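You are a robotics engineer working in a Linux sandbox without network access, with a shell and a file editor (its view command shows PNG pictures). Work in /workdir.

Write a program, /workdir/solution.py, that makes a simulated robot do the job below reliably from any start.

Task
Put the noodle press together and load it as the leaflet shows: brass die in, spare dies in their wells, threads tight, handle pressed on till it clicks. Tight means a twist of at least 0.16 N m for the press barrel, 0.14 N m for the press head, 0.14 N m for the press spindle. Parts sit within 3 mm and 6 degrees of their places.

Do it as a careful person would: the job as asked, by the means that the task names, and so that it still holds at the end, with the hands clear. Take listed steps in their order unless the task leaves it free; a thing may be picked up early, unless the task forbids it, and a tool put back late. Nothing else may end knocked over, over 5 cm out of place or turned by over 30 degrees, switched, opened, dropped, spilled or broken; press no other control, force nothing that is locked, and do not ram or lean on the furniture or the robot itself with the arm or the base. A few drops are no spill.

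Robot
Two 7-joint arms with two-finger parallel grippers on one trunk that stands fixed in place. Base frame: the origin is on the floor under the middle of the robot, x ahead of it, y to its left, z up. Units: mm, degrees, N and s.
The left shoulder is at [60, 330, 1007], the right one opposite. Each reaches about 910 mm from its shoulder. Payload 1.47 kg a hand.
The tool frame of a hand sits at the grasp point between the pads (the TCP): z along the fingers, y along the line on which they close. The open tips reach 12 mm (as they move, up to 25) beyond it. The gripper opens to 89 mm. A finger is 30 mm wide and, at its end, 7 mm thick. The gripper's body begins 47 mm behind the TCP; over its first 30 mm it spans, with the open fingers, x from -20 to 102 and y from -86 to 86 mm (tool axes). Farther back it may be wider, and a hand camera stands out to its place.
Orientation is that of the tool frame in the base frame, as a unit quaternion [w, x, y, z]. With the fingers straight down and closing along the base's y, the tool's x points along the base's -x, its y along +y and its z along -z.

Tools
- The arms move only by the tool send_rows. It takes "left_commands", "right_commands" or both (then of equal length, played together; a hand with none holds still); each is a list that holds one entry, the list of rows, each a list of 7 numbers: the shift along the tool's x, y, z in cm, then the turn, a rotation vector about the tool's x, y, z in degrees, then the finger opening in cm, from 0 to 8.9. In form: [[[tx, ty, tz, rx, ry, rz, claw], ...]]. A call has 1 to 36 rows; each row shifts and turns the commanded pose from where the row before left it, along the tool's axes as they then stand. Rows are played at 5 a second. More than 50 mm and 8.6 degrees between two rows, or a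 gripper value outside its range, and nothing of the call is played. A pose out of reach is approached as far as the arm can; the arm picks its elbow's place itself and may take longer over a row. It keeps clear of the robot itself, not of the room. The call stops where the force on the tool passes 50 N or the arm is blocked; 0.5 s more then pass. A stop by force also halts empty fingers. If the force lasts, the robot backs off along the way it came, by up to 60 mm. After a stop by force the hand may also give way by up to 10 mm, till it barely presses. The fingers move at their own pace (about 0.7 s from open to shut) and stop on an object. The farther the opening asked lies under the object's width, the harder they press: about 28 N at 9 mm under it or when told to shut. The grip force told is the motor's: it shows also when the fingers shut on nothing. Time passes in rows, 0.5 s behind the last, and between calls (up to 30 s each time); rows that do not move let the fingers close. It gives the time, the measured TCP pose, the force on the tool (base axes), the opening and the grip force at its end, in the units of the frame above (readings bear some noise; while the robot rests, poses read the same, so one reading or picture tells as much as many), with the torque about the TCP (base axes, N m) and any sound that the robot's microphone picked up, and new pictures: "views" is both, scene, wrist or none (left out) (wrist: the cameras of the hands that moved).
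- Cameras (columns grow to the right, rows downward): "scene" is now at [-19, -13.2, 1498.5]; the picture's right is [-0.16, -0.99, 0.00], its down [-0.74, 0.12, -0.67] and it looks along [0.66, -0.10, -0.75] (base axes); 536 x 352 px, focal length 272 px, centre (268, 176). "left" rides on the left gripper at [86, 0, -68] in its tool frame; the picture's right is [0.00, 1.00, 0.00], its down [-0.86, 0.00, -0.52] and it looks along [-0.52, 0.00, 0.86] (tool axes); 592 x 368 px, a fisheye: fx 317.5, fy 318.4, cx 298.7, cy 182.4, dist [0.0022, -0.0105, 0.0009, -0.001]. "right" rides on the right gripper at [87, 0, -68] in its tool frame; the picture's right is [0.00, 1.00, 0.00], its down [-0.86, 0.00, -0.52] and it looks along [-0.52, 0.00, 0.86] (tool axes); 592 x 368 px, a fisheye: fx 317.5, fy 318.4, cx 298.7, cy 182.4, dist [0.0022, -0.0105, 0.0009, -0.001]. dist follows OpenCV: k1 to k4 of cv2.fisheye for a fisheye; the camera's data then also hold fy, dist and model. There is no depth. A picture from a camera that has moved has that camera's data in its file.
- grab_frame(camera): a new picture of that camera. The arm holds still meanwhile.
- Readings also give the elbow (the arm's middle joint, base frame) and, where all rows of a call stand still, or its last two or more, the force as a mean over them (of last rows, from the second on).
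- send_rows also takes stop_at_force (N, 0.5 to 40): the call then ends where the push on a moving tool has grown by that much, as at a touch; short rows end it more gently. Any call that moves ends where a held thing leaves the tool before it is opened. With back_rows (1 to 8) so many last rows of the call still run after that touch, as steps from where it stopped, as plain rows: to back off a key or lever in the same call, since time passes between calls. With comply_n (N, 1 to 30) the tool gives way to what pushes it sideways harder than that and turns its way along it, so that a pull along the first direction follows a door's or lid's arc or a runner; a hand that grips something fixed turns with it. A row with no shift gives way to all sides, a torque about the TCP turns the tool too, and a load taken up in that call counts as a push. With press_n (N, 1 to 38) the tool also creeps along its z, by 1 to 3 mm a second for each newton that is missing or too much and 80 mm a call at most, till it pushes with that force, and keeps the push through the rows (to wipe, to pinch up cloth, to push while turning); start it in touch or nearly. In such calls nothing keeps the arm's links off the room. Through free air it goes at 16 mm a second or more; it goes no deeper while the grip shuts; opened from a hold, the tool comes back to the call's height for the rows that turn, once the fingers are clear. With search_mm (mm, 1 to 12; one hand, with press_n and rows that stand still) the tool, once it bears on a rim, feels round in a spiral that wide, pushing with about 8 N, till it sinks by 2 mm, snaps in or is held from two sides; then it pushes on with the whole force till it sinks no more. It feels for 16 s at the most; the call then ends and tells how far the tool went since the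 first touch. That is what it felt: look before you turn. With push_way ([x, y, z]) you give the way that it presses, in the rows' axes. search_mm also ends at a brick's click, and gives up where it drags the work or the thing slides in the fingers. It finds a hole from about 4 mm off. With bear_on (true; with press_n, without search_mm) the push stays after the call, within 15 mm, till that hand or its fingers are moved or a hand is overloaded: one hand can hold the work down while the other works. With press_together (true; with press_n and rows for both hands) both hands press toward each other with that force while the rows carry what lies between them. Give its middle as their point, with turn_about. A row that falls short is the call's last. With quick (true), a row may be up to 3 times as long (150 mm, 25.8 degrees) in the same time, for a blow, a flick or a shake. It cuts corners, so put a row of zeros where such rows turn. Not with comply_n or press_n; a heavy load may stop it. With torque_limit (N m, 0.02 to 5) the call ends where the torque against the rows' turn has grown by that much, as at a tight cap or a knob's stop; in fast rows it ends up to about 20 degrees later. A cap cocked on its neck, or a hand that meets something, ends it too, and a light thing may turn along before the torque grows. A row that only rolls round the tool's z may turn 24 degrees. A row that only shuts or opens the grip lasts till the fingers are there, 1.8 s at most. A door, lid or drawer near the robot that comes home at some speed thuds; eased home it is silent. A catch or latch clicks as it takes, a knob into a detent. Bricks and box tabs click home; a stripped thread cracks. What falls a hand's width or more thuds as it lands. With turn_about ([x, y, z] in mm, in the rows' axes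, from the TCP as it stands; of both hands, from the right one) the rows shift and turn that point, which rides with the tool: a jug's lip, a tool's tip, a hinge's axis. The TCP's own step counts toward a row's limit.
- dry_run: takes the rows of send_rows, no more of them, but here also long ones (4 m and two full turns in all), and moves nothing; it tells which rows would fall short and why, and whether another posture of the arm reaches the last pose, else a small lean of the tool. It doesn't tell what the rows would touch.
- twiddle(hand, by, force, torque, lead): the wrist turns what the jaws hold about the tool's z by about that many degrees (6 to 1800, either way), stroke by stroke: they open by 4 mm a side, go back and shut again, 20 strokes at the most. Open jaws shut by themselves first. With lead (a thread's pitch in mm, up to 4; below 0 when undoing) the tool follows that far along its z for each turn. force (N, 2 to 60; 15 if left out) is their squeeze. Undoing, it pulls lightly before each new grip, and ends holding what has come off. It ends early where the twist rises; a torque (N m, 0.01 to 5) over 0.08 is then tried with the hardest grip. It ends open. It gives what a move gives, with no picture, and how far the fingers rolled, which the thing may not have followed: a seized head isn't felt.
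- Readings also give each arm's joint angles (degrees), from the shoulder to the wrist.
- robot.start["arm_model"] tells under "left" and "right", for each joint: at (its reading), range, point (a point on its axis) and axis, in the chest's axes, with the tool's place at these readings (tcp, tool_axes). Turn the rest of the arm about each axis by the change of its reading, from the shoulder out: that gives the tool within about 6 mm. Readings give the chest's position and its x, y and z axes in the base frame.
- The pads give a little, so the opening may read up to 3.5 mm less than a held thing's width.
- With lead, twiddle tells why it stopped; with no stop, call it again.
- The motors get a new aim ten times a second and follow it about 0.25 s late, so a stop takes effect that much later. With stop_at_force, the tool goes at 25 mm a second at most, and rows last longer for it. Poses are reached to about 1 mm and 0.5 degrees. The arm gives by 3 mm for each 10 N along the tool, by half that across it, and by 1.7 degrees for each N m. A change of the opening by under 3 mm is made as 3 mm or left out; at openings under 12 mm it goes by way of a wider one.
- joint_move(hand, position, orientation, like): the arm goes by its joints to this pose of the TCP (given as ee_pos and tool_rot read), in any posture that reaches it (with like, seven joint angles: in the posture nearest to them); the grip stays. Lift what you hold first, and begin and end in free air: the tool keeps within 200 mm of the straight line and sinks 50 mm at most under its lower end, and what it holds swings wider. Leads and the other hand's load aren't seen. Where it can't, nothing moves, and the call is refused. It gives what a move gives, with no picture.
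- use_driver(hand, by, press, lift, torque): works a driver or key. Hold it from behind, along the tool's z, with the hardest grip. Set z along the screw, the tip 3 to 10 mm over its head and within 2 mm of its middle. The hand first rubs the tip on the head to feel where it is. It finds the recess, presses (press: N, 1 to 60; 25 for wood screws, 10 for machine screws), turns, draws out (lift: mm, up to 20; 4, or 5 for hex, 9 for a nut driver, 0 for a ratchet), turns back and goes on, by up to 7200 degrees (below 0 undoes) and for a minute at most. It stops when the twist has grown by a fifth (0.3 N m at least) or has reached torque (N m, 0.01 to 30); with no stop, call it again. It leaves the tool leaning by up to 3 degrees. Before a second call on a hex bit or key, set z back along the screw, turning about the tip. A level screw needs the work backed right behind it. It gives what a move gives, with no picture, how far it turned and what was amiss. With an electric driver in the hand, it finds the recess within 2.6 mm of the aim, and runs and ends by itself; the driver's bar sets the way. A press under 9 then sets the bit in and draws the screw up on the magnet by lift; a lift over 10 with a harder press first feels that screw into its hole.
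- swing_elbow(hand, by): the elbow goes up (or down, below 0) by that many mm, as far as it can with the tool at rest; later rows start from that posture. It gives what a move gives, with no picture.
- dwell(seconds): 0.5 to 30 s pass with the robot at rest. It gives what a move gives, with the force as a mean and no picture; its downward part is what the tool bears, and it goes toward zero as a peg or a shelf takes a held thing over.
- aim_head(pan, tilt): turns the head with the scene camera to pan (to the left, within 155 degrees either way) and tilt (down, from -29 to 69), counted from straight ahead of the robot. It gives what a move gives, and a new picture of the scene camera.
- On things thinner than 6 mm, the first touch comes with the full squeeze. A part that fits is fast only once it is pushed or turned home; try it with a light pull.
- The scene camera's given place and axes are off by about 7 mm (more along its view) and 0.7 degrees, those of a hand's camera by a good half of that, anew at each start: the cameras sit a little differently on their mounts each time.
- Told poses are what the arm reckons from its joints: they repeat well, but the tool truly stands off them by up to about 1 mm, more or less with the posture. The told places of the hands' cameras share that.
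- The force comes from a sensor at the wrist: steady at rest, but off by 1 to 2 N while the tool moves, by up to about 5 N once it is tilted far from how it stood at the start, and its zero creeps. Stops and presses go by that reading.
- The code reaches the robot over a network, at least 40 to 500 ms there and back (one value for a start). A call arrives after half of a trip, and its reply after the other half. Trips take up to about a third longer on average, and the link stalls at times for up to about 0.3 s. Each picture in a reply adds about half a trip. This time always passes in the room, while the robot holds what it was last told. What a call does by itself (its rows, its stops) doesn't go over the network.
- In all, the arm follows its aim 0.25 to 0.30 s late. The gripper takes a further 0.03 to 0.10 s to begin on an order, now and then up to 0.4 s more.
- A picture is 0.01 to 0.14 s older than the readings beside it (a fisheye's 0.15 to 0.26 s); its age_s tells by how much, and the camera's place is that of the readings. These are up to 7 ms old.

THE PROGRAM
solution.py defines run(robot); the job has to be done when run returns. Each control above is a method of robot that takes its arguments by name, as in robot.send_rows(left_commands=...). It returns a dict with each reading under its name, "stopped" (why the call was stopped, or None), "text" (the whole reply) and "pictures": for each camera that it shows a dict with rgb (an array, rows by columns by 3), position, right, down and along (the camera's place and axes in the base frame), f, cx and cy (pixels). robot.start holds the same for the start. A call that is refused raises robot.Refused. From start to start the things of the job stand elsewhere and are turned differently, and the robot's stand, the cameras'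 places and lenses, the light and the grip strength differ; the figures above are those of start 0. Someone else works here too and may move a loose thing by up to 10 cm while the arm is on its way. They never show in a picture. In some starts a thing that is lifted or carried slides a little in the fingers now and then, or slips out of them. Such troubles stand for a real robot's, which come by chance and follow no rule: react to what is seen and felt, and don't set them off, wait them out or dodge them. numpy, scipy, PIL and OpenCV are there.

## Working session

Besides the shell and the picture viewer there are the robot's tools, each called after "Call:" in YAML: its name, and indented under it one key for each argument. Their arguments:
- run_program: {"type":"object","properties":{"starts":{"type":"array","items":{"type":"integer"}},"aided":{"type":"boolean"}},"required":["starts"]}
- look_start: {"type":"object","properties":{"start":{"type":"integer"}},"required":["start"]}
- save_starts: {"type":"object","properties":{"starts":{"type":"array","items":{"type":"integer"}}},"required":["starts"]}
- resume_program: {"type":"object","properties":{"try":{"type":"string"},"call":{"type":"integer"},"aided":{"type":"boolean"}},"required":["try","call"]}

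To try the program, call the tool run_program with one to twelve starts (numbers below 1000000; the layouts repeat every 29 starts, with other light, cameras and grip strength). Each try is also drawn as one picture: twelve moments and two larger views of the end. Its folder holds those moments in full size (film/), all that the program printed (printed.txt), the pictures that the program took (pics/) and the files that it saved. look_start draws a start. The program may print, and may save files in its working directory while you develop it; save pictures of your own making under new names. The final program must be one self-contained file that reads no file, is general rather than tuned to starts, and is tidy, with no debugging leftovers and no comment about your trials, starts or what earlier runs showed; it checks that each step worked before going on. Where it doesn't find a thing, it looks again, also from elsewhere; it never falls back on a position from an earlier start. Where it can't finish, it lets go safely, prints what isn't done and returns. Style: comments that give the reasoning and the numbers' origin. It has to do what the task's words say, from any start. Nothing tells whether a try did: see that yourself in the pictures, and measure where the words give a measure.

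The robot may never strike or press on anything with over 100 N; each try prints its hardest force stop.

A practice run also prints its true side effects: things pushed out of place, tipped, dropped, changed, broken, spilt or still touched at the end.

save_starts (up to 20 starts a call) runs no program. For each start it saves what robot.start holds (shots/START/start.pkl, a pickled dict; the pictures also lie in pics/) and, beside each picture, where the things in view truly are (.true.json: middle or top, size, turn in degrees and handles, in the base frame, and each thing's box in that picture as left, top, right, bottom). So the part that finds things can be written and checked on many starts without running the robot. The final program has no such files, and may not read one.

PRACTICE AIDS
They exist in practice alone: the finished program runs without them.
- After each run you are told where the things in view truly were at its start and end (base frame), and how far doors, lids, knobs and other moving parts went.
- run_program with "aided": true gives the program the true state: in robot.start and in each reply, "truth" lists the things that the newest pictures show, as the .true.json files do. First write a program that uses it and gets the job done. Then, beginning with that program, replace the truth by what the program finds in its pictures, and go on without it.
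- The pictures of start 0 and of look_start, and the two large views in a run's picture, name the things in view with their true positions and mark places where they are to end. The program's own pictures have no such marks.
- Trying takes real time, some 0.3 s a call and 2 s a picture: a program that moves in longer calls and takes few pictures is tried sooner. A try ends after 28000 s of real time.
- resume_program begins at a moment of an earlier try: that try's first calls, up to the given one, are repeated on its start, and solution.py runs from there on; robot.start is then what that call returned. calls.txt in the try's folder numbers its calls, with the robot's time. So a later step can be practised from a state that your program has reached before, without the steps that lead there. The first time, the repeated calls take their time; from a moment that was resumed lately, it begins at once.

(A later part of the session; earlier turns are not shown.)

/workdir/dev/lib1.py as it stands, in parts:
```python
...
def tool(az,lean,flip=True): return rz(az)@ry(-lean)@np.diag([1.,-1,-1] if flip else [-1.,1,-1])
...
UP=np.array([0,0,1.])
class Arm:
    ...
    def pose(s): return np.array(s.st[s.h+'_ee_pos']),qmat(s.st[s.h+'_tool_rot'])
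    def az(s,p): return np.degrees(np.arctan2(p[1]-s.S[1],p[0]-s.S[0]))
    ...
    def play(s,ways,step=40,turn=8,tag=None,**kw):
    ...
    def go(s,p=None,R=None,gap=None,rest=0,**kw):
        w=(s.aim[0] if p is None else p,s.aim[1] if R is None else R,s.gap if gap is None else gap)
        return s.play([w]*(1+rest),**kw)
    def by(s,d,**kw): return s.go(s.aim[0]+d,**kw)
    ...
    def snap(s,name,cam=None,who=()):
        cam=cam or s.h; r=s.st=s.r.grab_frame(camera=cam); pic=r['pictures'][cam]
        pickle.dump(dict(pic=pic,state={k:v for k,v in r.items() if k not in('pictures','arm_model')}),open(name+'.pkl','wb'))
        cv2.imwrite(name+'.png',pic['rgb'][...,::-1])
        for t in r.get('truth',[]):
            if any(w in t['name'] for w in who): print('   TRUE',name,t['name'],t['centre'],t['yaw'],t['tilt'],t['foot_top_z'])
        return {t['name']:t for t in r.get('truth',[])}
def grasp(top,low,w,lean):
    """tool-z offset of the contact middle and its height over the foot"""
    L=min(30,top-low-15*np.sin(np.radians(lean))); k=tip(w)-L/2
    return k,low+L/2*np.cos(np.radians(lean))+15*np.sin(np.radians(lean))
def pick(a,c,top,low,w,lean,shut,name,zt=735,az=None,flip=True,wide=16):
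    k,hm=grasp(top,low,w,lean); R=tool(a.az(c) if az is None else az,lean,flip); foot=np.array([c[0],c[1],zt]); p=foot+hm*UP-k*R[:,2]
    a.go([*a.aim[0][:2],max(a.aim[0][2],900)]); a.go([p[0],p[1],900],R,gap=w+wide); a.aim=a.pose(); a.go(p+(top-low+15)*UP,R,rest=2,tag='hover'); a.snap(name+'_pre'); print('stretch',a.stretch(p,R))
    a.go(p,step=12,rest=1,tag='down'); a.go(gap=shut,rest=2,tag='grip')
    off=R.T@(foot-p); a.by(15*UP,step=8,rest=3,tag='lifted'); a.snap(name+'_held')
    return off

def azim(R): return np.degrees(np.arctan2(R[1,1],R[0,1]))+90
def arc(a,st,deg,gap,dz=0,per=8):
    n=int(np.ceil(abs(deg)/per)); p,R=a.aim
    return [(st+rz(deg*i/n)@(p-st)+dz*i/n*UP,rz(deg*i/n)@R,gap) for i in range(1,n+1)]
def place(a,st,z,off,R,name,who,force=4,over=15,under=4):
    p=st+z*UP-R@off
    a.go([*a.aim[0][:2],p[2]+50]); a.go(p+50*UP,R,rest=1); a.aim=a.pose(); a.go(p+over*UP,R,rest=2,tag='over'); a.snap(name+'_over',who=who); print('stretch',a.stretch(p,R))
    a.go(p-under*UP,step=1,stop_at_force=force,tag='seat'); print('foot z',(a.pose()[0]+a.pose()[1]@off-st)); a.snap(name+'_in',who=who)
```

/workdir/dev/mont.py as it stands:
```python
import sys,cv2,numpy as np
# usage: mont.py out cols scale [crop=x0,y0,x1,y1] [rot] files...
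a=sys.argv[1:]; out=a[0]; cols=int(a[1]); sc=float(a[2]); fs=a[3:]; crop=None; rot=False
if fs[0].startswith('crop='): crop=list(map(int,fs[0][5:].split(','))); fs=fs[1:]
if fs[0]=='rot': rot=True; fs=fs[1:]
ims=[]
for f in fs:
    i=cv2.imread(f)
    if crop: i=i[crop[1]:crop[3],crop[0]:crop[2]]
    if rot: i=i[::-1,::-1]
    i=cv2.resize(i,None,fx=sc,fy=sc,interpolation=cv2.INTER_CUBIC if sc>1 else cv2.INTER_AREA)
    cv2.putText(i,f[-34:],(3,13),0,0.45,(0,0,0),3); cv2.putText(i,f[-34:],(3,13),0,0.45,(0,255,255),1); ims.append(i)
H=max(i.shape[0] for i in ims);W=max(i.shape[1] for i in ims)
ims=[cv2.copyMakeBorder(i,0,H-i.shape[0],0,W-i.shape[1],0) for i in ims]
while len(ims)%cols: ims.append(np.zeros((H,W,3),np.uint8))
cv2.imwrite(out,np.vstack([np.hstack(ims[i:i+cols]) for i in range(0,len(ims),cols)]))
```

```bash
cd /workdir/runs/; cut -c1-190 009*/printed.txt | grep -v -e '^open' -e '^shut' | head -75; cd 009*; python3 ../../dev/mont.py /tmp/m.png 4 1.3 crop=120,60,480,368 rot dough_held.png dough_over.png dough_in.png dough_done.png piston_held.png piston_over.png piston_in.png piston_done.png head_pre.png head_held.png head_over.png head_done.png
```

```text
down       t167 p[ 628.2 -208.4  785. ] d[0.22 1.03 0.32] dr[-0.04  0.04  0.1 ] F[0.1, 0.2, -0.1] T[-0.03, 0.0, 0.02] g58.0/0.0 
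g44        t169 p[ 628.2 -208.4  785. ] d[0.22 1.03 0.32] dr[-0.04  0.04  0.1 ] F[-0.2, 0.1, -0.1] T[-0.01, -0.04, 0.01] g44.0/0.1 
g43        t172 p[ 628.2 -208.4  785. ] d[0.22 1.03 0.32] dr[-0.04  0.04  0.1 ] F[0.0, 0.4, -0.1] T[-0.06, -0.01, 0.01] g42.8/0.1 
g42.5      t174 p[ 628.2 -208.4  785. ] d[0.22 1.03 0.32] dr[-0.04  0.04  0.1 ] F[0.1, 0.2, -0.3] T[-0.03, 0.0, 0.02] g42.8/0.0 
g42        t177 p[ 628.2 -208.3  785. ] d[0.22 1.13 0.32] dr[-0.04  0.04  0.1 ] F[-0.1, 0.2, -0.3] T[-0.03, -0.03, 0.01] g42.0/0.2 
g41.5      t180 p[ 628.  -208.9  785.1] d[0.02 0.53 0.42] dr[-0.04  0.04  0.1 ] F[0.0, -0.4, 0.2] T[0.01, -0.01, 0.02] g41.6/0.8 
g41        t183 p[ 628.1 -208.7  785.2] d[0.12 0.73 0.52] dr[-0.04  0.04  0.1 ] F[-0.1, 0.2, 0.0] T[-0.03, -0.03, 0.01] g41.6/0.1 {'stopped': 'stopped in row 4 (right hand): the held thing l
g40        t186 p[ 628.1 -208.7  785.4] d[0.  0.  0.2] dr[0.11 0.01 0.01] F[0.3, 0.1, 0.4] T[-0.03, 0.03, 0.01] g40.0/1.7 
lifted     t189 p[ 628.3 -208.6  800.3] d[0.18 0.09 0.05] dr[ 0.01 -0.11 -0.  ] F[0.0, 0.1, -0.1] T[-0.03, -0.02, 0.0] g52.0/0.1 
   TRUE dough_held dough roll [630.0, -208.0, 757.0] -83.0 0 [735.0, 779.0]
over       t195 p[668.7 -46.8 939.6] d[ 0.26  0.71 -0.15] dr[-0.09 -0.12 -0.02] F[-0.2, 0.2, 0.1] T[-0.04, -0.04, 0.0] g52.0/0.2 
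   TRUE dough_over dough roll [630.0, -208.0, 757.0] -83.0 0 [735.0, 779.0]
stretch 576.4357801608079
seat       t204 p[669.1 -47.  900.5] d[ 0.63  0.51 -0.28] dr[-0.09 -0.12 -0.02] F[0.1, 0.4, 0.0] T[-0.06, 0.0, 0.01] g52.0/0.1 
foot z [  0.79   0.39 115.78]
   TRUE dough_in dough roll [630.0, -208.0, 757.0] -83.0 0 [735.0, 779.0]
   TRUE dough_done dough roll [630.0, -208.0, 757.0] -83.0 0 [735.0, 779.0]
hover      t212 p[ 606.  -402.1  800.1] d[ 0.61 -0.49  0.61] dr[-0.06 -0.05  0.01] F[-0.1, 0.2, 0.0] T[-0.04, -0.02, 0.01] g62.0/0.0 
stretch 440.4791548507468
down       t213 p[ 605.  -402.1  772.1] d[-0.44 -0.39 -0.33] dr[-0.05  0.07  0.01] F[0.3, 0.0, -0.4] T[-0.01, 0.03, 0.01] g62.0/0.1 
grip       t215 p[ 605.  -402.1  772.2] d[-0.44 -0.39 -0.23] dr[-0.06  0.07  0.13] F[0.1, -0.1, -0.1] T[0.0, 0.0, 0.02] g44.8/27.2 
lifted     t216 p[ 605.9 -402.2  787. ] d[ 0.46 -0.49 -0.48] dr[-0.05  0.07  0.01] F[0.1, 0.1, -0.5] T[-0.02, 0.01, 0.01] g44.8/28.0 
over       t222 p[667.2 -48.1 928.4] d[-0.72 -0.35 -0.05] dr[-0.07  0.35 -0.12] F[-0.5, 0.3, -0.5] T[-0.04, -0.08, 0.0] g44.8/27.9 
   TRUE piston_over press piston [670.0, -47.0, 903.0] -31.0 0 [891.0, 916.0]
stretch 575.6418267057928
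seat       t228 p[667.9 -48.  902.3] d[-0.05 -0.27  2.83] dr[-0.07  0.35 -0.12] F[-1.0, -0.4, 2.8] T[-0.04, 0.03, 0.01] g44.8/27.8 
foot z [ -0.27  -0.36 129.83]
   TRUE piston_in press piston [671.0, -47.0, 877.0] -31.0 0 [865.0, 889.0]
   TRUE piston_done dough roll [630.0, -208.0, 757.0] -83.0 0 [735.0, 779.0]
   TRUE piston_done press piston [670.0, -47.0, 817.0] -32.0 0 [805.0, 829.0]
hover      t240 p[794.2 114.7 809.1] d[-0.6   0.13 -0.88] dr[ 0.19 -0.22  0.1 ] F[0.6, 0.4, -0.2] T[-0.07, 0.1, -0.01] g48.4/0.1 
stretch 621.0026650251594
down       t241 p[794.5 114.4 777.5] d[-0.3  -0.17 -1.  ] dr[ 0.21 -0.11  0.1 ] F[0.8, 0.1, -0.1] T[-0.02, 0.11, 0.0] g48.4/0.1 
grip       t243 p[794.5 113.7 777.6] d[-0.3  -0.87 -0.9 ] dr[-0.26 -0.16  0.04] F[0.7, 0.0, -0.2] T[-0.01, 0.1, -0.01] g33.6/27.7 
lifted     t244 p[794.9 113.8 792.2] d[ 0.07 -0.76 -1.27] dr[-0.26 -0.16  0.04] F[0.3, 0.1, -1.0] T[-0.02, 0.05, 0.0] g33.6/27.8 
over       t250 p[665.2 -46.9 935.6] d[0.31 0.53 1.15] dr[-0.16 -0.08 -0.22] F[0.3, 0.0, -1.3] T[-0.02, 0.04, 0.0] g33.6/28.2 
   TRUE head_over press head [671.0, -46.0, 909.0] -60.0 0 [893.0, 926.0]
stretch 598.5927219776164
seat       t254 p[664.7 -47.3 916.8] d[-0.21  0.13  8.38] dr[-0.16 -0.08 -0.22] F[0.2, 0.1, -0.5] T[0.0, 0.07, -0.02] g33.6/27.8 {'stopped': "stopped in row 20 (left hand): the force on the 
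foot z [ -0.16  -0.06 138.35]
   TRUE head_in press head [670.0, -47.0, 891.0] -61.0 0 [874.0, 907.0]
press      t256 p[664.7 -47.3 916.8] d[-0.03  0.    1.46] dr[0. 0. 0.] F[0.2, 0.1, 1.7] T[0.05, 0.08, -0.01] g33.6/27.6 
turn0      t259 p[668.5 -41.2 915.8] d[-0.17 -0.01 -0.3 ] dr[ 0.05 -0.1   0.4 ] F[1.2, -0.1, 2.6] T[0.03, 0.08, 0.02] g33.6/27.6 
dwell      t260 p[668.5 -41.2 915.8] d[-0.17 -0.01 -0.3 ] dr[ 0.05 -0.1   0.4 ] F[1.0, -0.1, 2.3] T[0.01, 0.05, 0.03] g33.6/27.9 
   TRUE head_t0 press barrel [670.0, -47.0, 832.0] -85.0 0 [787.0, 877.0]
   TRUE head_t0 press head [670.0, -47.0, 890.0] -140.0 0 [874.0, 906.0]
turn1      t269 p[668.8 -41.5 914.6] d[-0.04  0.1  -0.26] dr[ 0.06  0.02 -0.25] F[1.9, 0.0, 2.3] T[0.06, 0.14, 0.0] g34.0/27.8 
dwell      t270 p[668.8 -41.5 914.6] d[-0.04  0.1  -0.26] dr[ 0.06  0.02 -0.25] F[1.7, 0.1, 2.4] T[-0.01, 0.06, -0.01] g34.0/27.3 
   TRUE head_t1 press barrel [670.0, -47.0, 832.0] -85.0 0 [787.0, 877.0]
   TRUE head_t1 press head [670.0, -47.0, 889.0] 140.0 0 [873.0, 906.0]
turn2      t279 p[668.6 -40.6 913.9] d[ 0.16  0.07 -0.16] dr[0.13 0.03 0.25] F[0.9, -0.1, 2.4] T[0.06, 0.1, 0.01] g32.8/27.5 
dwell      t280 p[668.6 -40.6 913.9] d[ 0.16  0.07 -0.16] dr[0.13 0.03 0.25] F[0.8, -0.1, 2.5] T[0.01, 0.07, 0.0] g32.8/28.0 
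   TRUE head_t2 press barrel [670.0, -47.0, 832.0] -85.0 0 [787.0, 877.0]
   TRUE head_t2 press head [670.0, -47.0, 889.0] 62.0 0 [872.0, 905.0]
turn3      t289 p[668.6 -40.7 913.4] d[-0.01  0.21  0.07] dr[ 0.09  0.05 -0.03] F[1.9, -0.1, 2.3] T[0.02, 0.15, 0.0] g33.6/28.0 
dwell      t290 p[668.6 -40.7 913.4] d[-0.01  0.21  0.07] dr[ 0.    0.12 -0.04] F[1.9, -0.3, 2.4] T[0.03, 0.1, -0.02] g33.6/27.6 
   TRUE head_t3 press barrel [670.0, -47.0, 832.0] -85.0 0 [787.0, 877.0]
   TRUE head_t3 press head [670.0, -47.0, 888.0] -17.0 0 [872.0, 904.0]
turn4      t299 p[668.3 -40.2 912.6] d[-0.14  0.04 -0.26] dr[0.   0.06 0.32] F[1.6, 0.2, 2.4] T[0.06, 0.1, 0.01] g34.0/27.7 
dwell      t300 p[668.3 -40.2 912.6] d[-0.14  0.04 -0.26] dr[0.   0.06 0.32] F[1.7, 0.3, 2.5] T[0.0, 0.09, -0.02] g34.0/28.3 
   TRUE head_t4 press barrel [670.0, -47.0, 832.0] -85.0 0 [787.0, 877.0]
   TRUE head_t4 press head [670.0, -47.0, 887.0] -97.0 0 [871.0, 904.0]
turn5      t309 p[668.2 -40.1 912.2] d[-0.19  0.29  0.13] dr[-0.13  0.05 -0.01] F[1.7, 2.0, 2.3] T[0.05, 0.12, 0.02] g32.8/27.9 
dwell      t310 p[668.2 -40.1 912.2] d[-0.19  0.29  0.13] dr[-0.13  0.05 -0.01] F[1.8, 2.2, 2.4] T[0.03, 0.12, 0.02] g32.8/28.3 
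   TRUE head_t5 press barrel [670.0, -47.0, 832.0] -85.0 0 [787.0, 877.0]
   TRUE head_t5 press head [670.0, -47.0, 887.0] -177.0 0 [870.0, 903.0]
turn6      t319 p[668.4 -40.1 911.3] d[ 0.01  0.27 -0.13] dr[ 0.08  0.15 -0.27] F[-1.1, 1.3, 2.8] T[0.03, 0.09, 0.02] g34.0/27.6 
dwell      t320 p[668.4 -40.1 911.3] d[ 0.01  0.27 -0.13] dr[ 0.08  0.15 -0.27] F[-0.8, 1.2, 3.0] T[0.05, 0.11, 0.0] g34.0/27.4 
   TRUE head_t6 press barrel [670.0, -47.0, 832.0] -85.0 0 [787.0, 877.0]
   TRUE head_t6 press head [670.0, -47.0, 886.0] 106.0 0 [870.0, 902.0]
turn7      t329 p[668.3 -40.6 910.6] d[-0.18  0.29 -0.3 ] dr[ 0.06 -0.09 -0.  ] F[0.7, 3.0, 1.9] T[0.04, 0.07, 0.04] g33.2/27.6 
dwell      t330 p[668.3 -40.6 910.6] d[-0.18  0.29 -0.3 ] dr[ 0.06 -0.09 -0.  ] F[1.1, 3.0, 1.7] T[0.03, 0.13, 0.03] g33.2/27.9 
   TRUE head_t7 press barrel [670.0, -47.0, 832.0] -85.0 0 [787.0, 877.0]
   TRUE head_t7 press head [670.0, -47.0, 885.0] 30.0 0 [869.0, 902.0]
turn8      t339 p[668.6 -41.2 910.1] d[ 0.02  0.27 -0.11] dr[-0.    0.08  0.04] F[2.3, 0.0, 2.3] T[0.03, 0.16, 0.07] g34.0/27.8 
```

View /tmp/m.png

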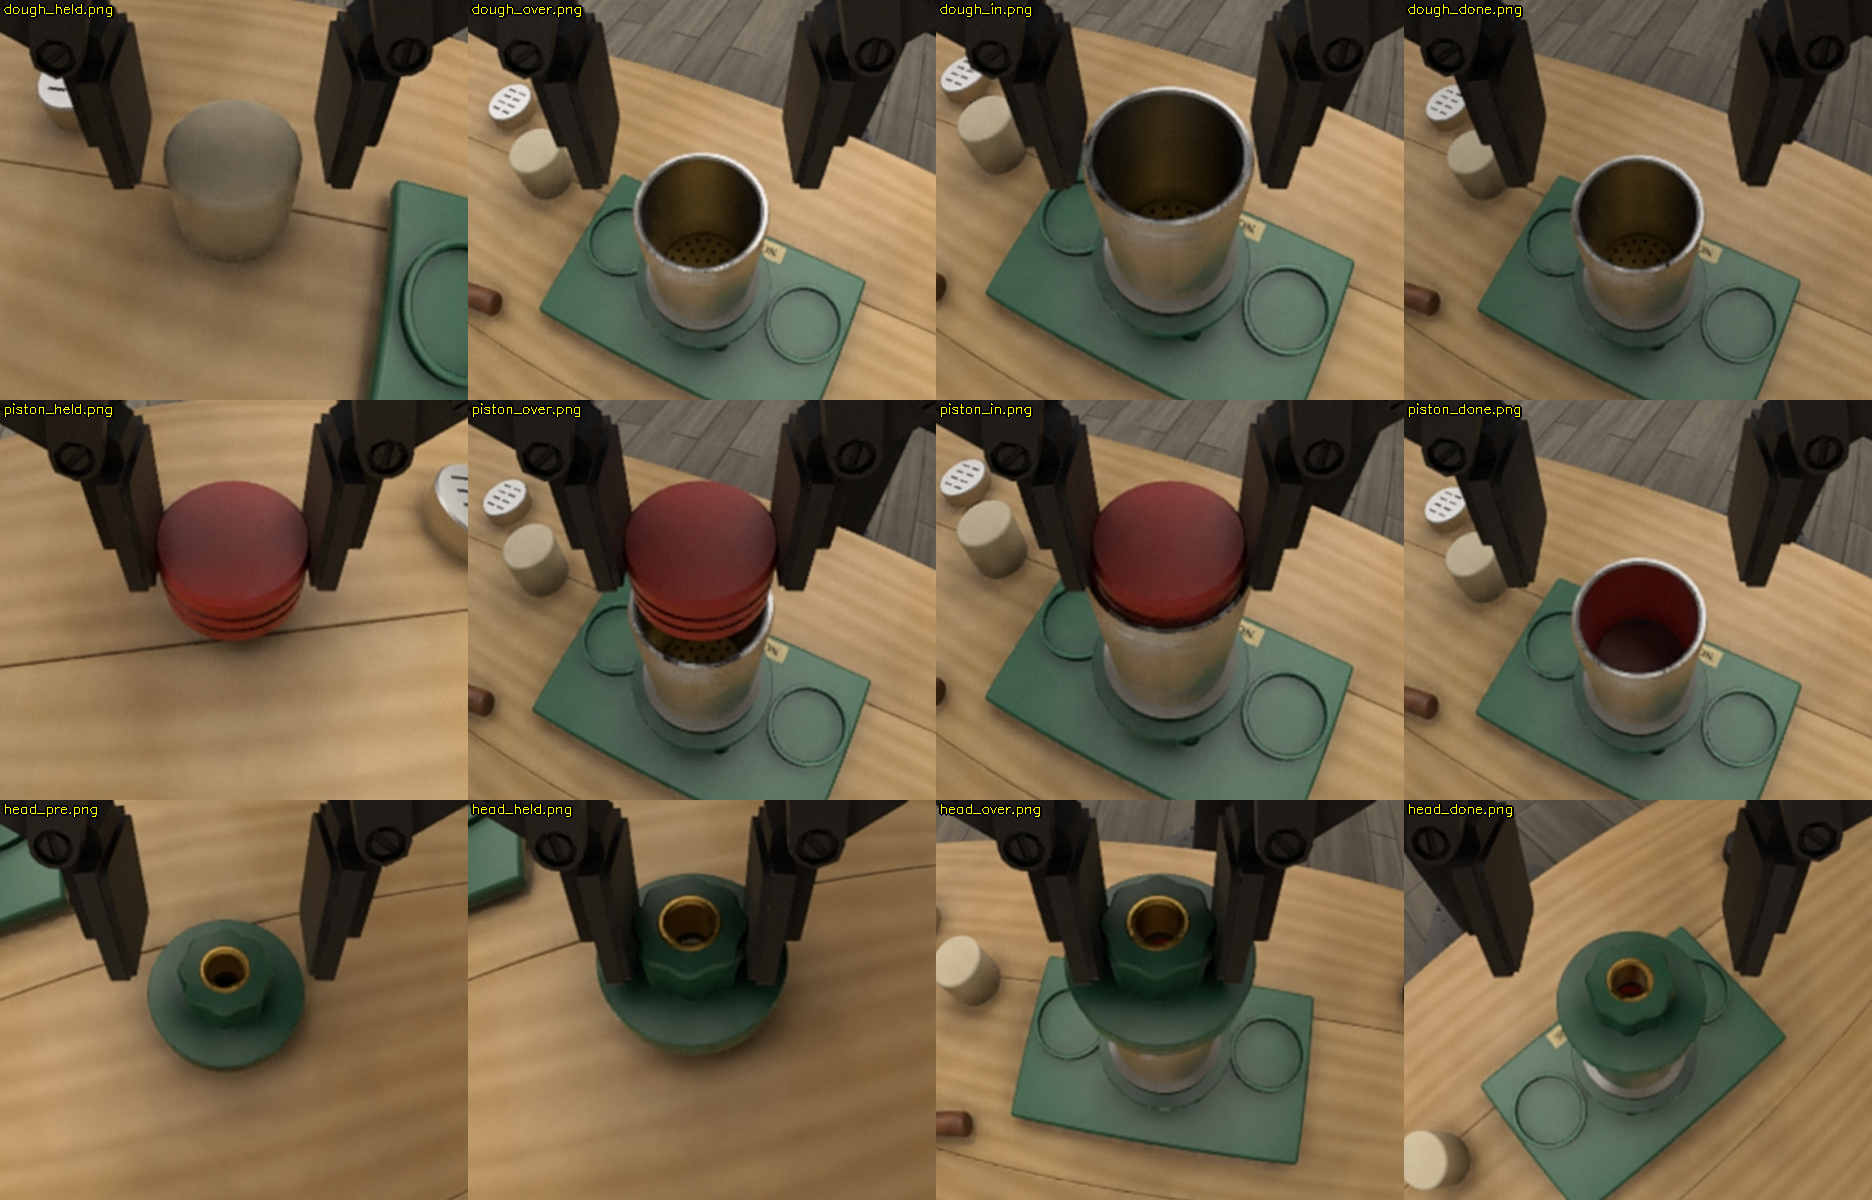

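```bash
cd /workdir/dev; cat > ex7.py <<'E'
def screw(a,st,name,who,w,stroke,pitch,n=14,lim=.16,per=7):
    for k in range(n):
        a.aim=a.pose()
        r=a.play(arc(a,st,-stroke,0,-pitch*stroke/360,per=per),torque_limit=lim,tag=f'turn{k}')
        a.snap(f'x',who=who)
        if r['stopped'] and k>0: break
        a.go(gap=w+12,rest=1); a.aim=a.pose(); a.play(arc(a,st,(a.az(st)+stroke/2-azim(a.aim[1])+90)%360-90,w+12)); a.go(gap=0,rest=1)
def run(robot):
    L=Arm(robot,'left'); Rr=Arm(robot,'right'); L.gap=70
    st=np.array([670.3,-46.6,735]); P={'dough':(630,-209),'piston':(608,-402),'head':(800,113),'spindle':(765,-365)}
    L.go([600,300,950],tool(-5,10))
    a=Rr; lean=8
    off=pick(a,P['dough'],44,24,43,lean,38,'dough')
    place(a,st,142-22,off,tool(a.az(st),lean),'dough',['dough'],over=35)
    a.go(gap=58,rest=2,tag='open'); a.by(40*UP,rest=2); a.snap('dough_done',who=['dough'])
    off=pick(a,P['piston'],24,12,46,lean,0,'piston')
    place(a,st,142-11,off,tool(a.az(st),lean),'piston',['piston'],over=25,under=0)
    a.go(gap=58,rest=2,tag='open'); a.by(40*UP,rest=2); a.snap('piston_done',who=['piston','dough'])
    a.go([580,-400,950],tool(-8,10))
    a=L; lean=17
    off=pick(a,P['head'],32,15.5,32,lean,0,'head')
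    place(a,st,134,off,tool(a.az(st)+40,lean),'head',['head'],over=22,force=5)
    a.by(-1.5*UP,rest=2,tag='press')
    screw(a,st,'head',['head'],33,100,3,lim=.2)
    w=arc(a,st,-20,0,per=2); a.play(w+w[-1:]*3,tag='tight')
    a.go(gap=60,rest=1); a.by(40*UP,rest=2); a.snap('head_done',who=['head','barrel','stand'])
    L.go([600,300,950],tool(-5,10))
    a=Rr; lean=8
    k,hm=grasp(64,48,22,lean); c=P['spindle']; R=tool(a.az(c),lean); foot=np.array([*c,735]); p=foot+hm*UP-k*R[:,2]
    a.go([p[0],p[1],900],R,gap=38); a.aim=a.pose(); a.go(p+40*UP,R,rest=2); a.snap('spindle_pre'); a.go(p,step=10,rest=1,tag='down'); a.go(gap=0,rest=2,tag='grip')
    off=R.T@(foot-p); a.by(30*UP,step=4,rest=3,tag='lifted'); a.snap('spindle_held',who=['spindle'])
    place(a,st,140,off,tool(a.az(st)+60,lean),'spindle',['spindle'],over=35,force=4)
    a.by(-1.5*UP,rest=2,tag='press')
    screw(a,st,'spindle',['spindle'],22,120,4,n=25,lim=.12)
    for k in range(12):
        w=arc(a,st,-3,0); a.play(w+w[-1:]*3,tag=f's{k}')
        if k%3==0: a.snap('x',who=['spindle'])
    a.go(gap=50,rest=1); a.by(30*UP,rest=2); a.snap('spindle_done',who=['spindle','head','barrel','stand'])
E
cat lib1.py ex7.py > ../solution.py
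```

```text
(no output)
```

Call:
resume_program:
  try: "007_start24"
  call: 98
  aided: true

```text
start 24: the program ran to its end; ended at 526 s after 204 calls; force stops 0; side effects: none; picture: runs/010_start24/film.png
truly, at the start (base frame, mm): noodle press stand middle [670.0, -47.0, 765.0], turned -91.0 degrees; brass die middle [552.0, 72.0, 744.0], turned -122.0 degrees; dough roll middle [630.0, -209.0, 757.0], turned -82.0 degrees; press piston middle [608.0, -402.0, 747.0], turned -64.0 degrees; silver die middle [581.0, -291.0, 744.0], turned -94.0 degrees; black die middle [591.0, 163.0, 744.0], turned -88.0 degrees; press barrel middle [863.0, 252.0, 780.0], turned -111.0 degrees; press head middle [800.0, 113.0, 751.0], turned -85.0 degrees; press spindle middle [765.0, -365.0, 773.0], turned -90.0 degrees; press handle middle [753.0, -237.0, 745.0], turned -79.0 degrees
truly, at the end (base frame, mm): noodle press stand middle [670.0, -47.0, 765.0], turned -91.0 degrees; press piston middle [670.0, -47.0, 861.0], turned -32.0 degrees; silver die middle [581.0, -291.0, 744.0], turned -94.0 degrees; black die middle [591.0, 163.0, 744.0], turned -88.0 degrees; press barrel middle [670.0, -47.0, 833.0], turned -93.0 degrees; press head middle [670.0, -47.0, 885.0], turned -72.0 degrees; press spindle middle [670.0, -47.0, 911.0], turned -50.0 degrees; press handle middle [753.0, -237.0, 745.0], turned -79.0 degrees; leaflet middle [1038.0, -68.0, 868.0], turned -77.0 degrees
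rn15     t506 p[674.3 -43.8 945.9] d[0.2  6.2  1.34] dr[-0.1  -0.37 78.98] F[-1.5, 0.4, -0.1] T[-0.03, -0.21, -0.04] g21.6/27.9 {'stopped': 'stopped in row 8 (right hand): the torque grew by the amount asked; the commanded pose is now the measured one'}
   TRUE x press spindle [670.0, -47.0, 911.0] -39.0 0 [873.0, 949.0]
s0         t508 p[674.3 -43.9 945.9] d[-0.21  0.12  0.  ] dr[-0.07 -0.07  0.16] F[0.2, -0.5, -1.2] T[0.0, -0.08, 0.14] g21.6/27.9 
   TRUE x press spindle [670.0, -47.0, 911.0] -42.0 0 [873.0, 949.0]
s1         t509 p[674.5 -44.1 945.9] d[-0.13  0.2   0.02] dr[-0.07  0.02  0.22] F[0.2, 0.1, -0.9] T[-0.03, -0.19, 0.16] g21.6/28.0 
s2         t511 p[674.7 -44.2 946. ] d[0.03 0.32 0.13] dr[-0.09 -0.15  0.2 ] F[0.9, -0.4, -1.0] T[-0.05, -0.08, 0.18] g21.6/27.6 
s3         t512 p[675.1 -44.3 945.9] d[0.26 0.47 0.04] dr[-0.27 -0.24  0.17] F[0.7, -0.7, -0.9] T[-0.01, -0.12, 0.18] g21.6/28.1 
   TRUE x press spindle [670.0, -47.0, 911.0] -47.0 0 [873.0, 949.0]
s4         t514 p[675.2 -44.7 946. ] d[0.33 0.29 0.15] dr[-0.02 -0.1   0.1 ] F[-0.9, -1.0, 1.2] T[-0.04, -0.01, 0.2] g21.6/27.9 
s5         t515 p[675.3 -44.8 945.9] d[0.29 0.45 0.05] dr[-0.21 -0.21  0.38] F[-0.3, -0.3, -0.9] T[-0.09, -0.15, 0.19] g22.0/27.7 
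s6         t516 p[675.6 -45.2 945.7] d[ 0.59  0.27 -0.13] dr[-0.25  0.2   0.33] F[0.2, -0.3, -1.1] T[-0.02, -0.13, 0.22] g22.0/27.9 
   TRUE x press spindle [670.0, -47.0, 911.0] -49.0 0 [873.0, 949.0]
s7         t518 p[675.7 -45.5 945.6] d[ 0.58  0.25 -0.23] dr[-0.03 -0.05  0.29] F[-0.3, -0.1, -1.3] T[-0.01, -0.11, 0.23] g22.0/28.0 
s8         t519 p[675.5 -45.6 945.4] d[ 0.4   0.37 -0.42] dr[-0.08 -0.24  0.38] F[-0.5, -0.2, -0.9] T[0.01, -0.13, 0.21] g21.6/28.0 
s9         t521 p[675.7 -45.7 945.4] d[ 0.51  0.56 -0.41] dr[-0.28 -0.23  0.59] F[0.0, -0.9, -1.0] T[-0.01, -0.13, 0.27] g21.6/28.2 
   TRUE x press spindle [670.0, -47.0, 911.0] -49.0 0 [873.0, 949.0]
s10        t522 p[675.6 -46.1 945.3] d[ 0.46  0.38 -0.5 ] dr[-0.11 -0.16  0.35] F[0.4, 1.4, -0.9] T[0.05, -0.05, 0.27] g21.6/27.9 
s11        t524 p[675.6 -46.4 945.5] d[ 0.41  0.37 -0.3 ] dr[-0.08 -0.13  0.59] F[-0.6, -0.7, -0.8] T[0.01, -0.11, 0.27] g21.6/28.4 
   TRUE spindle_done noodle press stand [670.0, -47.0, 765.0] -91.0 0 [735.0, 795.0]
   TRUE spindle_done press barrel [670.0, -47.0, 833.0] -93.0 0 [788.0, 878.0]
   TRUE spindle_done press head [670.0, -47.0, 885.0] -72.0 0 [869.0, 901.0]
   TRUE spindle_done press spindle [670.0, -47.0, 911.0] -50.0 0 [873.0, 949.0]
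```

```bash
cd /workdir/runs/; cut -c1-170 010*/printed.txt | grep -v -e '^open' -e '^shut' -e '^hover' -e '^down' -e stretch | sed 's/ dr\[[^]]*\]//' | head -110; tail -1 010*/calls.txt; cd 010*; python3 ../../dev/mont.py /tmp/m.png 4 1.3 crop=120,60,480,368 rot dough_held.png dough_done.png piston_done.png spindle_pre.png spindle_held.png spindle_over.png spindle_in.png spindle_done.png
```

```text
grip       t169 p[ 628.1 -209.5  785.4] d[ 0.14 -0.1   0.71] F[0.4, 0.6, 0.6] T[-0.01, -0.01, 0.01] g38.8/2.1 
lifted     t171 p[ 627.9 -209.   800.2] d[-0.07  0.4   0.46] F[0.0, 0.3, -0.8] T[-0.05, 0.0, 0.0] g38.8/3.0 
over       t176 p[668.5 -47.7 940.2] d[ 0.08 -0.25  0.46] F[0.1, -0.3, -0.6] T[0.04, 0.0, 0.02] g38.8/2.2 
   TRUE dough_over dough roll [670.0, -47.0, 912.0] -69.0 0 [890.0, 934.0]
seat       t185 p[668.6 -47.4 903.7] d[0.15 0.04 2.94] F[-0.6, -0.5, 2.8] T[-0.03, 0.08, 0.01] g38.8/2.4 
foot z [  0.34   0.2  118.98]
   TRUE dough_in dough roll [671.0, -46.0, 875.0] -69.0 0 [853.0, 897.0]
   TRUE dough_done dough roll [670.0, -45.0, 827.0] -73.0 0 [805.0, 849.0]
grip       t196 p[ 605.5 -402.5  772.3] d[ 0.04 -0.85 -0.2 ] F[0.2, 0.0, 0.1] T[0.01, 0.04, 0.01] g44.8/28.3 
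lifted     t197 p[ 605.2 -402.3  787.6] d[-0.26 -0.65  0.05] F[0.1, 0.2, -0.6] T[-0.03, 0.0, 0.01] g44.8/28.2 
over       t203 p[667.9 -48.4 928.6] d[-0.04 -0.74  0.1 ] F[-0.1, 0.0, -0.6] T[-0.01, -0.04, 0.01] g44.8/28.0 
   TRUE piston_over press piston [670.0, -47.0, 903.0] -32.0 0 [891.0, 915.0]
seat       t209 p[668.2 -48.  904.2] d[ 0.27 -0.33  0.75] F[0.0, 0.3, -0.4] T[-0.05, -0.01, 0.01] g44.8/28.0 
foot z [  0.41  -0.35 131.75]
   TRUE piston_in press piston [671.0, -47.0, 879.0] -32.0 0 [866.0, 891.0]
   TRUE piston_done dough roll [670.0, -45.0, 827.0] -73.0 0 [805.0, 849.0]
   TRUE piston_done press piston [671.0, -47.0, 861.0] -32.0 0 [849.0, 873.0]
grip       t223 p[794.2 114.  777.7] d[-0.62 -0.52 -0.76] F[0.4, 0.0, -0.1] T[0.0, 0.07, 0.0] g33.6/28.1 
lifted     t225 p[794.8 113.9 792.8] d[-0.05 -0.61 -0.62] F[0.6, 0.1, -1.4] T[-0.04, 0.08, -0.01] g33.6/28.1 
over       t230 p[665.3 -46.7 934.4] d[ 0.4   0.71 -0.  ] F[0.5, 0.1, -1.0] T[-0.03, 0.08, 0.0] g33.6/28.3 
   TRUE head_over press head [670.0, -46.0, 908.0] -60.0 0 [891.0, 924.0]
seat       t234 p[665.6 -47.1 918.2] d[0.72 0.32 9.73] F[0.2, -0.1, 0.1] T[-0.06, 0.08, -0.01] g32.8/27.9 {'stopped': "stopped in row 19 (left hand)
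foot z [  0.73   0.31 139.76]
   TRUE head_in press head [670.0, -47.0, 891.0] -66.0 0 [874.0, 907.0]
press      t235 p[665.6 -47.1 918.2] d[-0.03 -0.    1.46] F[0.5, 0.2, 1.8] T[-0.05, 0.12, 0.0] g32.8/27.7 
turn0      t239 p[670.5 -41.5 917.1] d[-0.11  0.35 -0.29] F[1.3, -0.1, 2.4] T[0.03, 0.1, 0.02] g32.8/27.7 
   TRUE x press head [670.0, -47.0, 890.0] -166.0 0 [873.0, 906.0]
turn1      t248 p[669.6 -40.6 915.4] d[ 0.09  0.27 -0.08] F[1.9, 0.1, 0.0] T[0.08, 0.09, 0.0] g34.0/27.8 
   TRUE x press head [670.0, -47.0, 889.0] 94.0 0 [873.0, 905.0]
turn2      t258 p[670.  -40.1 913.9] d[ 0.18  0.33 -0.12] F[-1.5, 2.2, 0.0] T[0.05, 0.08, 0.02] g32.8/27.7 
   TRUE x press head [670.0, -47.0, 888.0] -6.0 0 [872.0, 904.0]
turn3      t268 p[670.  -41.  913.4] d[ 0.3   0.44 -0.2 ] F[1.7, 0.2, 0.1] T[0.04, 0.08, 0.02] g33.6/27.3 
   TRUE x press head [670.0, -47.0, 887.0] -106.0 0 [871.0, 904.0]
turn4      t277 p[669.7 -39.5 912.6] d[ 0.16  0.17 -0.17] F[-1.6, -1.3, 0.1] T[0.02, 0.12, 0.0] g34.0/28.6 
   TRUE x press head [670.0, -47.0, 886.0] 154.0 0 [870.0, 903.0]
turn5      t287 p[669.7 -38.  912. ] d[ 0.12  0.34 -0.24] F[0.4, -3.2, -0.1] T[0.03, 0.09, -0.04] g32.8/28.0 
   TRUE x press head [670.0, -47.0, 886.0] 54.0 0 [869.0, 902.0]
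turn6      t296 p[669.2 -36.8 911.5] d[-0.16  0.29  0.03] F[-0.9, 1.1, 0.1] T[0.08, 0.12, 0.08] g34.0/27.5 
   TRUE x press head [670.0, -47.0, 885.0] -46.0 0 [868.0, 901.0]
turn7      t304 p[660.  -47.1 910.9] d[ -9.33 -10.48   0.84] F[0.2, -0.5, 0.1] T[0.11, 0.03, -0.18] g33.6/27.5 {'stopped': 'stopped in row 3 (left h
   TRUE x press head [670.0, -47.0, 885.0] -61.0 0 [868.0, 901.0]
tight      t307 p[660.5 -43.7 910.6] d[ 0.07 -0.16 -0.29] F[0.8, -0.3, 0.0] T[0.11, 0.11, 0.26] g34.0/28.3 
   TRUE head_done noodle press stand [670.0, -47.0, 765.0] -91.0 0 [735.0, 795.0]
   TRUE head_done press barrel [670.0, -47.0, 832.0] -93.0 0 [787.0, 877.0]
   TRUE head_done press head [670.0, -47.0, 885.0] -72.0 0 [868.0, 901.0]
grip       t318 p[ 762.2 -365.4  809.9] d[-0.34 -0.52  0.08] F[-0.1, 0.1, -0.2] T[-0.06, -0.03, 0.0] g22.0/27.8 
lifted     t321 p[ 762.5 -364.9  840.3] d[-0.06 -0.02  0.49] F[0.1, -0.1, -1.3] T[0.0, -0.01, 0.01] g22.0/27.8 
   TRUE spindle_held press spindle [765.0, -365.0, 803.0] -90.0 0 [765.0, 841.0]
over       t327 p[669.7 -49.4 984.8] d[-0.42 -0.27 -0.01] F[0.1, -0.1, -1.1] T[0.01, -0.01, 0.02] g22.0/27.7 
   TRUE spindle_over press spindle [669.0, -47.0, 948.0] -2.0 1 [910.0, 986.0]
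seat       t332 p[670.4 -49.8 967.9] d[ 0.28 -0.69 22.07] F[1.0, 0.1, -0.1] T[0.0, -0.03, 0.01] g22.0/27.8 {'stopped': "stopped in row 21 (right han
foot z [  0.48  -0.76 158.05]
   TRUE spindle_in press spindle [670.0, -47.0, 931.0] -2.0 0 [893.0, 969.0]
press      t333 p[670.4 -49.8 967.8] d[-0.   -0.01  1.41] F[0.3, -0.1, 2.1] T[-0.02, 0.0, 0.01] g22.0/27.9 
turn0      t337 p[667.8 -45.1 966.8] d[ 0.31 -0.03  0.29] F[3.5, 1.4, 1.8] T[-0.01, -0.05, 0.04] g22.0/27.6 
   TRUE x press spindle [670.0, -47.0, 930.0] -121.0 0 [891.0, 968.0]
turn1      t349 p[667.9 -45.2 963.9] d[ 0.29 -0.18 -0.07] F[5.4, 1.1, -0.4] T[0.14, -0.13, 0.05] g21.6/28.3 
   TRUE x press spindle [670.0, -47.0, 928.0] 119.0 0 [890.0, 966.0]
turn2      t360 p[668.7 -45.9 962.4] d[ 0.24 -0.66  0.13] F[4.1, 1.0, -0.9] T[0.0, -0.15, 0.04] g22.0/28.5 
   TRUE x press spindle [670.0, -47.0, 927.0] -1.0 0 [889.0, 965.0]
turn3      t370 p[669.6 -46.5 961.7] d[ 0.62 -0.44  0.26] F[5.4, -0.1, -0.8] T[0.19, -0.15, 0.04] g22.0/28.3 
   TRUE x press spindle [670.0, -47.0, 926.0] -121.0 0 [887.0, 964.0]
turn4      t381 p[670.7 -47.4 959.8] d[ 0.23 -0.78  0.09] F[6.0, 0.6, -0.4] T[-0.01, -0.22, 0.03] g21.6/27.8 
   TRUE x press spindle [670.0, -47.0, 924.0] 119.0 0 [886.0, 962.0]
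turn5      t393 p[671.4 -48.  958.8] d[ 0.4  -0.78 -0.22] F[4.8, -0.2, -0.7] T[-0.04, -0.16, 0.03] g22.0/27.8 
   TRUE x press spindle [670.0, -47.0, 923.0] -1.0 0 [885.0, 961.0]
turn6      t405 p[673.1 -49.3 956.9] d[ 0.11 -0.85 -0.06] F[6.1, 0.3, -0.6] T[0.03, -0.24, 0.03] g22.0/27.9 
   TRUE x press spindle [670.0, -47.0, 922.0] -121.0 0 [883.0, 960.0]
turn7      t417 p[674.6 -50.1 955.9] d[ 0.47 -0.6   0.33] F[6.1, 0.8, -0.5] T[0.01, -0.23, 0.02] g21.6/28.0 
   TRUE x press spindle [670.0, -47.0, 920.0] 120.0 0 [882.0, 958.0]
turn8      t429 p[674.6 -50.5 954.3] d[-0.35 -0.18 -0.4 ] F[7.2, 0.7, -0.7] T[0.13, -0.19, 0.0] g22.0/28.4 
   TRUE x press spindle [669.0, -47.0, 919.0] 0.0 0 [881.0, 957.0]
turn9      t440 p[676.5 -51.6 953.2] d[-0.63 -1.73 -0.33] F[3.4, -0.6, -0.8] T[-0.06, -0.03, 0.02] g21.6/28.2 
   TRUE x press spindle [670.0, -47.0, 918.0] -120.0 0 [879.0, 956.0]
turn10     t451 p[674.5 -50.  952.4] d[ 0.4  -0.38  0.11] F[2.5, -0.7, 1.7] T[-0.02, -0.05, 0.03] g21.6/27.8 
   TRUE x press spindle [670.0, -47.0, 916.0] 120.0 0 [878.0, 954.0]
turn11     t464 p[673.7 -49.4 949.8] d[ 0.48 -0.39 -0.38] F[0.4, -0.6, -1.1] T[-0.03, -0.01, -0.01] g22.0/27.8 
   TRUE x press spindle [670.0, -47.0, 915.0] 0.0 0 [877.0, 953.0]
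turn12     t477 p[674.2 -49.7 948.7] d[ 0.25 -0.25  0.03] F[3.0, -0.3, -0.8] T[0.0, 0.0, 0.03] g21.6/28.2 
   TRUE x press spindle [670.0, -47.0, 914.0] -120.0 0 [876.0, 952.0]
turn13     t488 p[674.  -49.8 948.2] d[ 0.3  -0.49  0.18] F[2.1, -0.3, -1.1] T[-0.02, -0.02, 0.0] g21.6/28.5 
   TRUE x press spindle [670.0, -47.0, 912.0] 120.0 0 [874.0, 950.0]
turn14     t498 p[674.5 -49.9 946.7] d[ 0.64 -0.11  0.01] F[0.2, -0.1, -0.7] T[0.07, -0.1, 0.04] g22.0/28.1 
   TRUE x press spindle [670.0, -47.0, 911.0] 0.0 0 [873.0, 949.0]
turn15     t506 p[674.3 -43.8 945.9] d[0.2  6.2  1.34] F[-1.5, 0.4, -0.1] T[-0.03, -0.21, -0.04] g21.6/27.9 {'stopped': 'stopped in row 8 (right han
   TRUE x press spindle [670.0, -47.0, 911.0] -39.0 0 [873.0, 949.0]
s0         t508 p[674.3 -43.9 945.9] d[-0.21  0.12  0.  ] F[0.2, -0.5, -1.2] T[0.0, -0.08, 0.14] g21.6/27.9 
   TRUE x press spindle [670.0, -47.0, 911.0] -42.0 0 [873.0, 949.0]
s1         t509 p[674.5 -44.1 945.9] d[-0.13  0.2   0.02] F[0.2, 0.1, -0.9] T[-0.03, -0.19, 0.16] g21.6/28.0 
s2         t511 p[674.7 -44.2 946. ] d[0.03 0.32 0.13] F[0.9, -0.4, -1.0] T[-0.05, -0.08, 0.18] g21.6/27.6 
s3         t512 p[675.1 -44.3 945.9] d[0.26 0.47 0.04] F[0.7, -0.7, -0.9] T[-0.01, -0.12, 0.18] g21.6/28.1 
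   TRUE x press spindle [670.0, -47.0, 911.0] -47.0 0 [873.0, 949.0]
s4         t514 p[675.2 -44.7 946. ] d[0.33 0.29 0.15] F[-0.9, -1.0, 1.2] T[-0.04, -0.01, 0.2] g21.6/27.9 
s5         t515 p[675.3 -44.8 945.9] d[0.29 0.45 0.05] F[-0.3, -0.3, -0.9] T[-0.09, -0.15, 0.19] g22.0/27.7 
s6         t516 p[675.6 -45.2 945.7] d[ 0.59  0.27 -0.13] F[0.2, -0.3, -1.1] T[-0.02, -0.13, 0.22] g22.0/27.9 
   TRUE x press spindle [670.0, -47.0, 911.0] -49.0 0 [873.0, 949.0]
s7         t518 p[675.7 -45.5 945.6] d[ 0.58  0.25 -0.23] F[-0.3, -0.1, -1.3] T[-0.01, -0.11, 0.23] g22.0/28.0 
s8         t519 p[675.5 -45.6 945.4] d[ 0.4   0.37 -0.42] F[-0.5, -0.2, -0.9] T[0.01, -0.13, 0.21] g21.6/28.0 
s9         t521 p[675.7 -45.7 945.4] d[ 0.51  0.56 -0.41] F[0.0, -0.9, -1.0] T[-0.01, -0.13, 0.27] g21.6/28.2 
   TRUE x press spindle [670.0, -47.0, 911.0] -49.0 0 [873.0, 949.0]
s10        t522 p[675.6 -46.1 945.3] d[ 0.46  0.38 -0.5 ] F[0.4, 1.4, -0.9] T[0.05, -0.05, 0.27] g21.6/27.9 
s11        t524 p[675.6 -46.4 945.5] d[ 0.41  0.37 -0.3 ] F[-0.6, -0.7, -0.8] T[0.01, -0.11, 0.27] g21.6/28.4 
   TRUE spindle_done noodle press stand [670.0, -47.0, 765.0] -91.0 0 [735.0, 795.0]
   TRUE spindle_done press barrel [670.0, -47.0, 833.0] -93.0 0 [788.0, 878.0]
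   TRUE spindle_done press head [670.0, -47.0, 885.0] -72.0 0 [869.0, 901.0]
   TRUE spindle_done press spindle [670.0, -47.0, 911.0] -50.0 0 [873.0, 949.0]
302 526.3 s grab_frame
```

View /tmp/m.png

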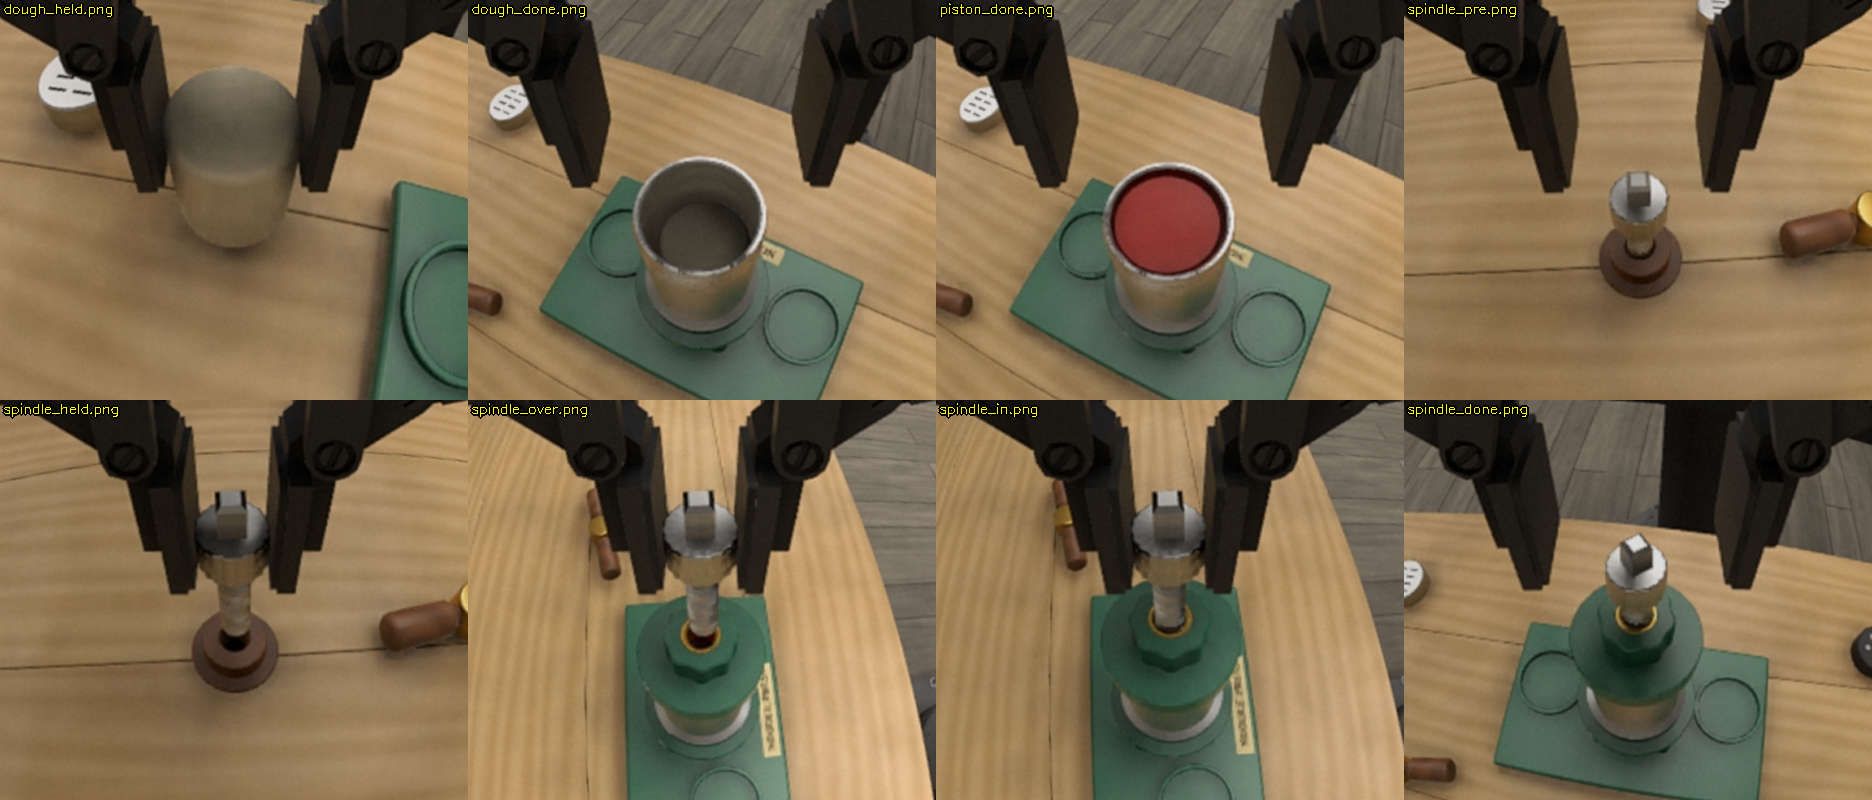

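```bash
cd /workdir; ls runs dev; tail -3 runs/010*/calls.txt; cd dev; cat > ex8.py <<'E'
def run(robot):
    L=Arm(robot,'left'); a=Rr=Arm(robot,'right')
    st=np.array([670.3,-46.6,735])
    a.go([*a.aim[0][:2],1000]); a.go([680,-200,1000],tool(-40,0))
    L.go([640,200,900],tool(-90,10))
    off=pick(a,(753,-237),20,4,26,0,0,'handle',az=-79)
    # the underside, seen by the other hand
    a.go([*a.aim[0][:2],1020]); 
    for az,name in ((-50+45,'wrong'),(-50,'right')):
        R=tool(az,0); p=st+214*UP-R@off
        a.go(p+25*UP,R,rest=1); a.aim=a.pose(); a.go(p+4*UP,R,rest=2,tag='over'); a.snap('handle_over_'+name,who=['handle','spindle'])
        for k in range(14):
            a.by(-1.5*UP,rest=2,tag=f'{name}{k}')
            if k%2: a.snap('x',who=['handle'])
            if a.st['right_contact_force'][2]>(8 if name=='wrong' else 36): break
        a.snap('handle_in_'+name,who=['handle','spindle'])
        if name=='wrong': a.go(p+15*UP,rest=1,tag='back')
    a.go(gap=40,rest=2,tag='open'); a.by(30*UP,rest=2); a.snap('handle_done',who=['handle','spindle'])
    a.go(gap=0,rest=1); a.by(-25*UP,step=1,stop_at_force=3,tag='touch')
    for k in range(10):
        a.by(-1.5*UP,rest=2,tag=f'push{k}')
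        if a.st['right_contact_force'][2]>38: break
    a.by(30*UP,rest=1); a.go(gap=60,rest=2); a.snap('handle_pushed',who=['handle','spindle'])
E
cat lib1.py ex8.py > ../solution.py
```

```text
dev:
ex1.py
ex2.py
ex3.py
ex4.py
ex5.py
ex6.py
ex7.py
geo1.py
geo2.py
lib0.py
lib1.py
mont.py
mount24r.npy
vis0.py

runs:
003_start4
004_start0
005_start24
006_start24
007_start24
008_start24
009_start24
010_start24
300 525.1 s send_rows
301 526.3 s send_rows
302 526.3 s grab_frame
```

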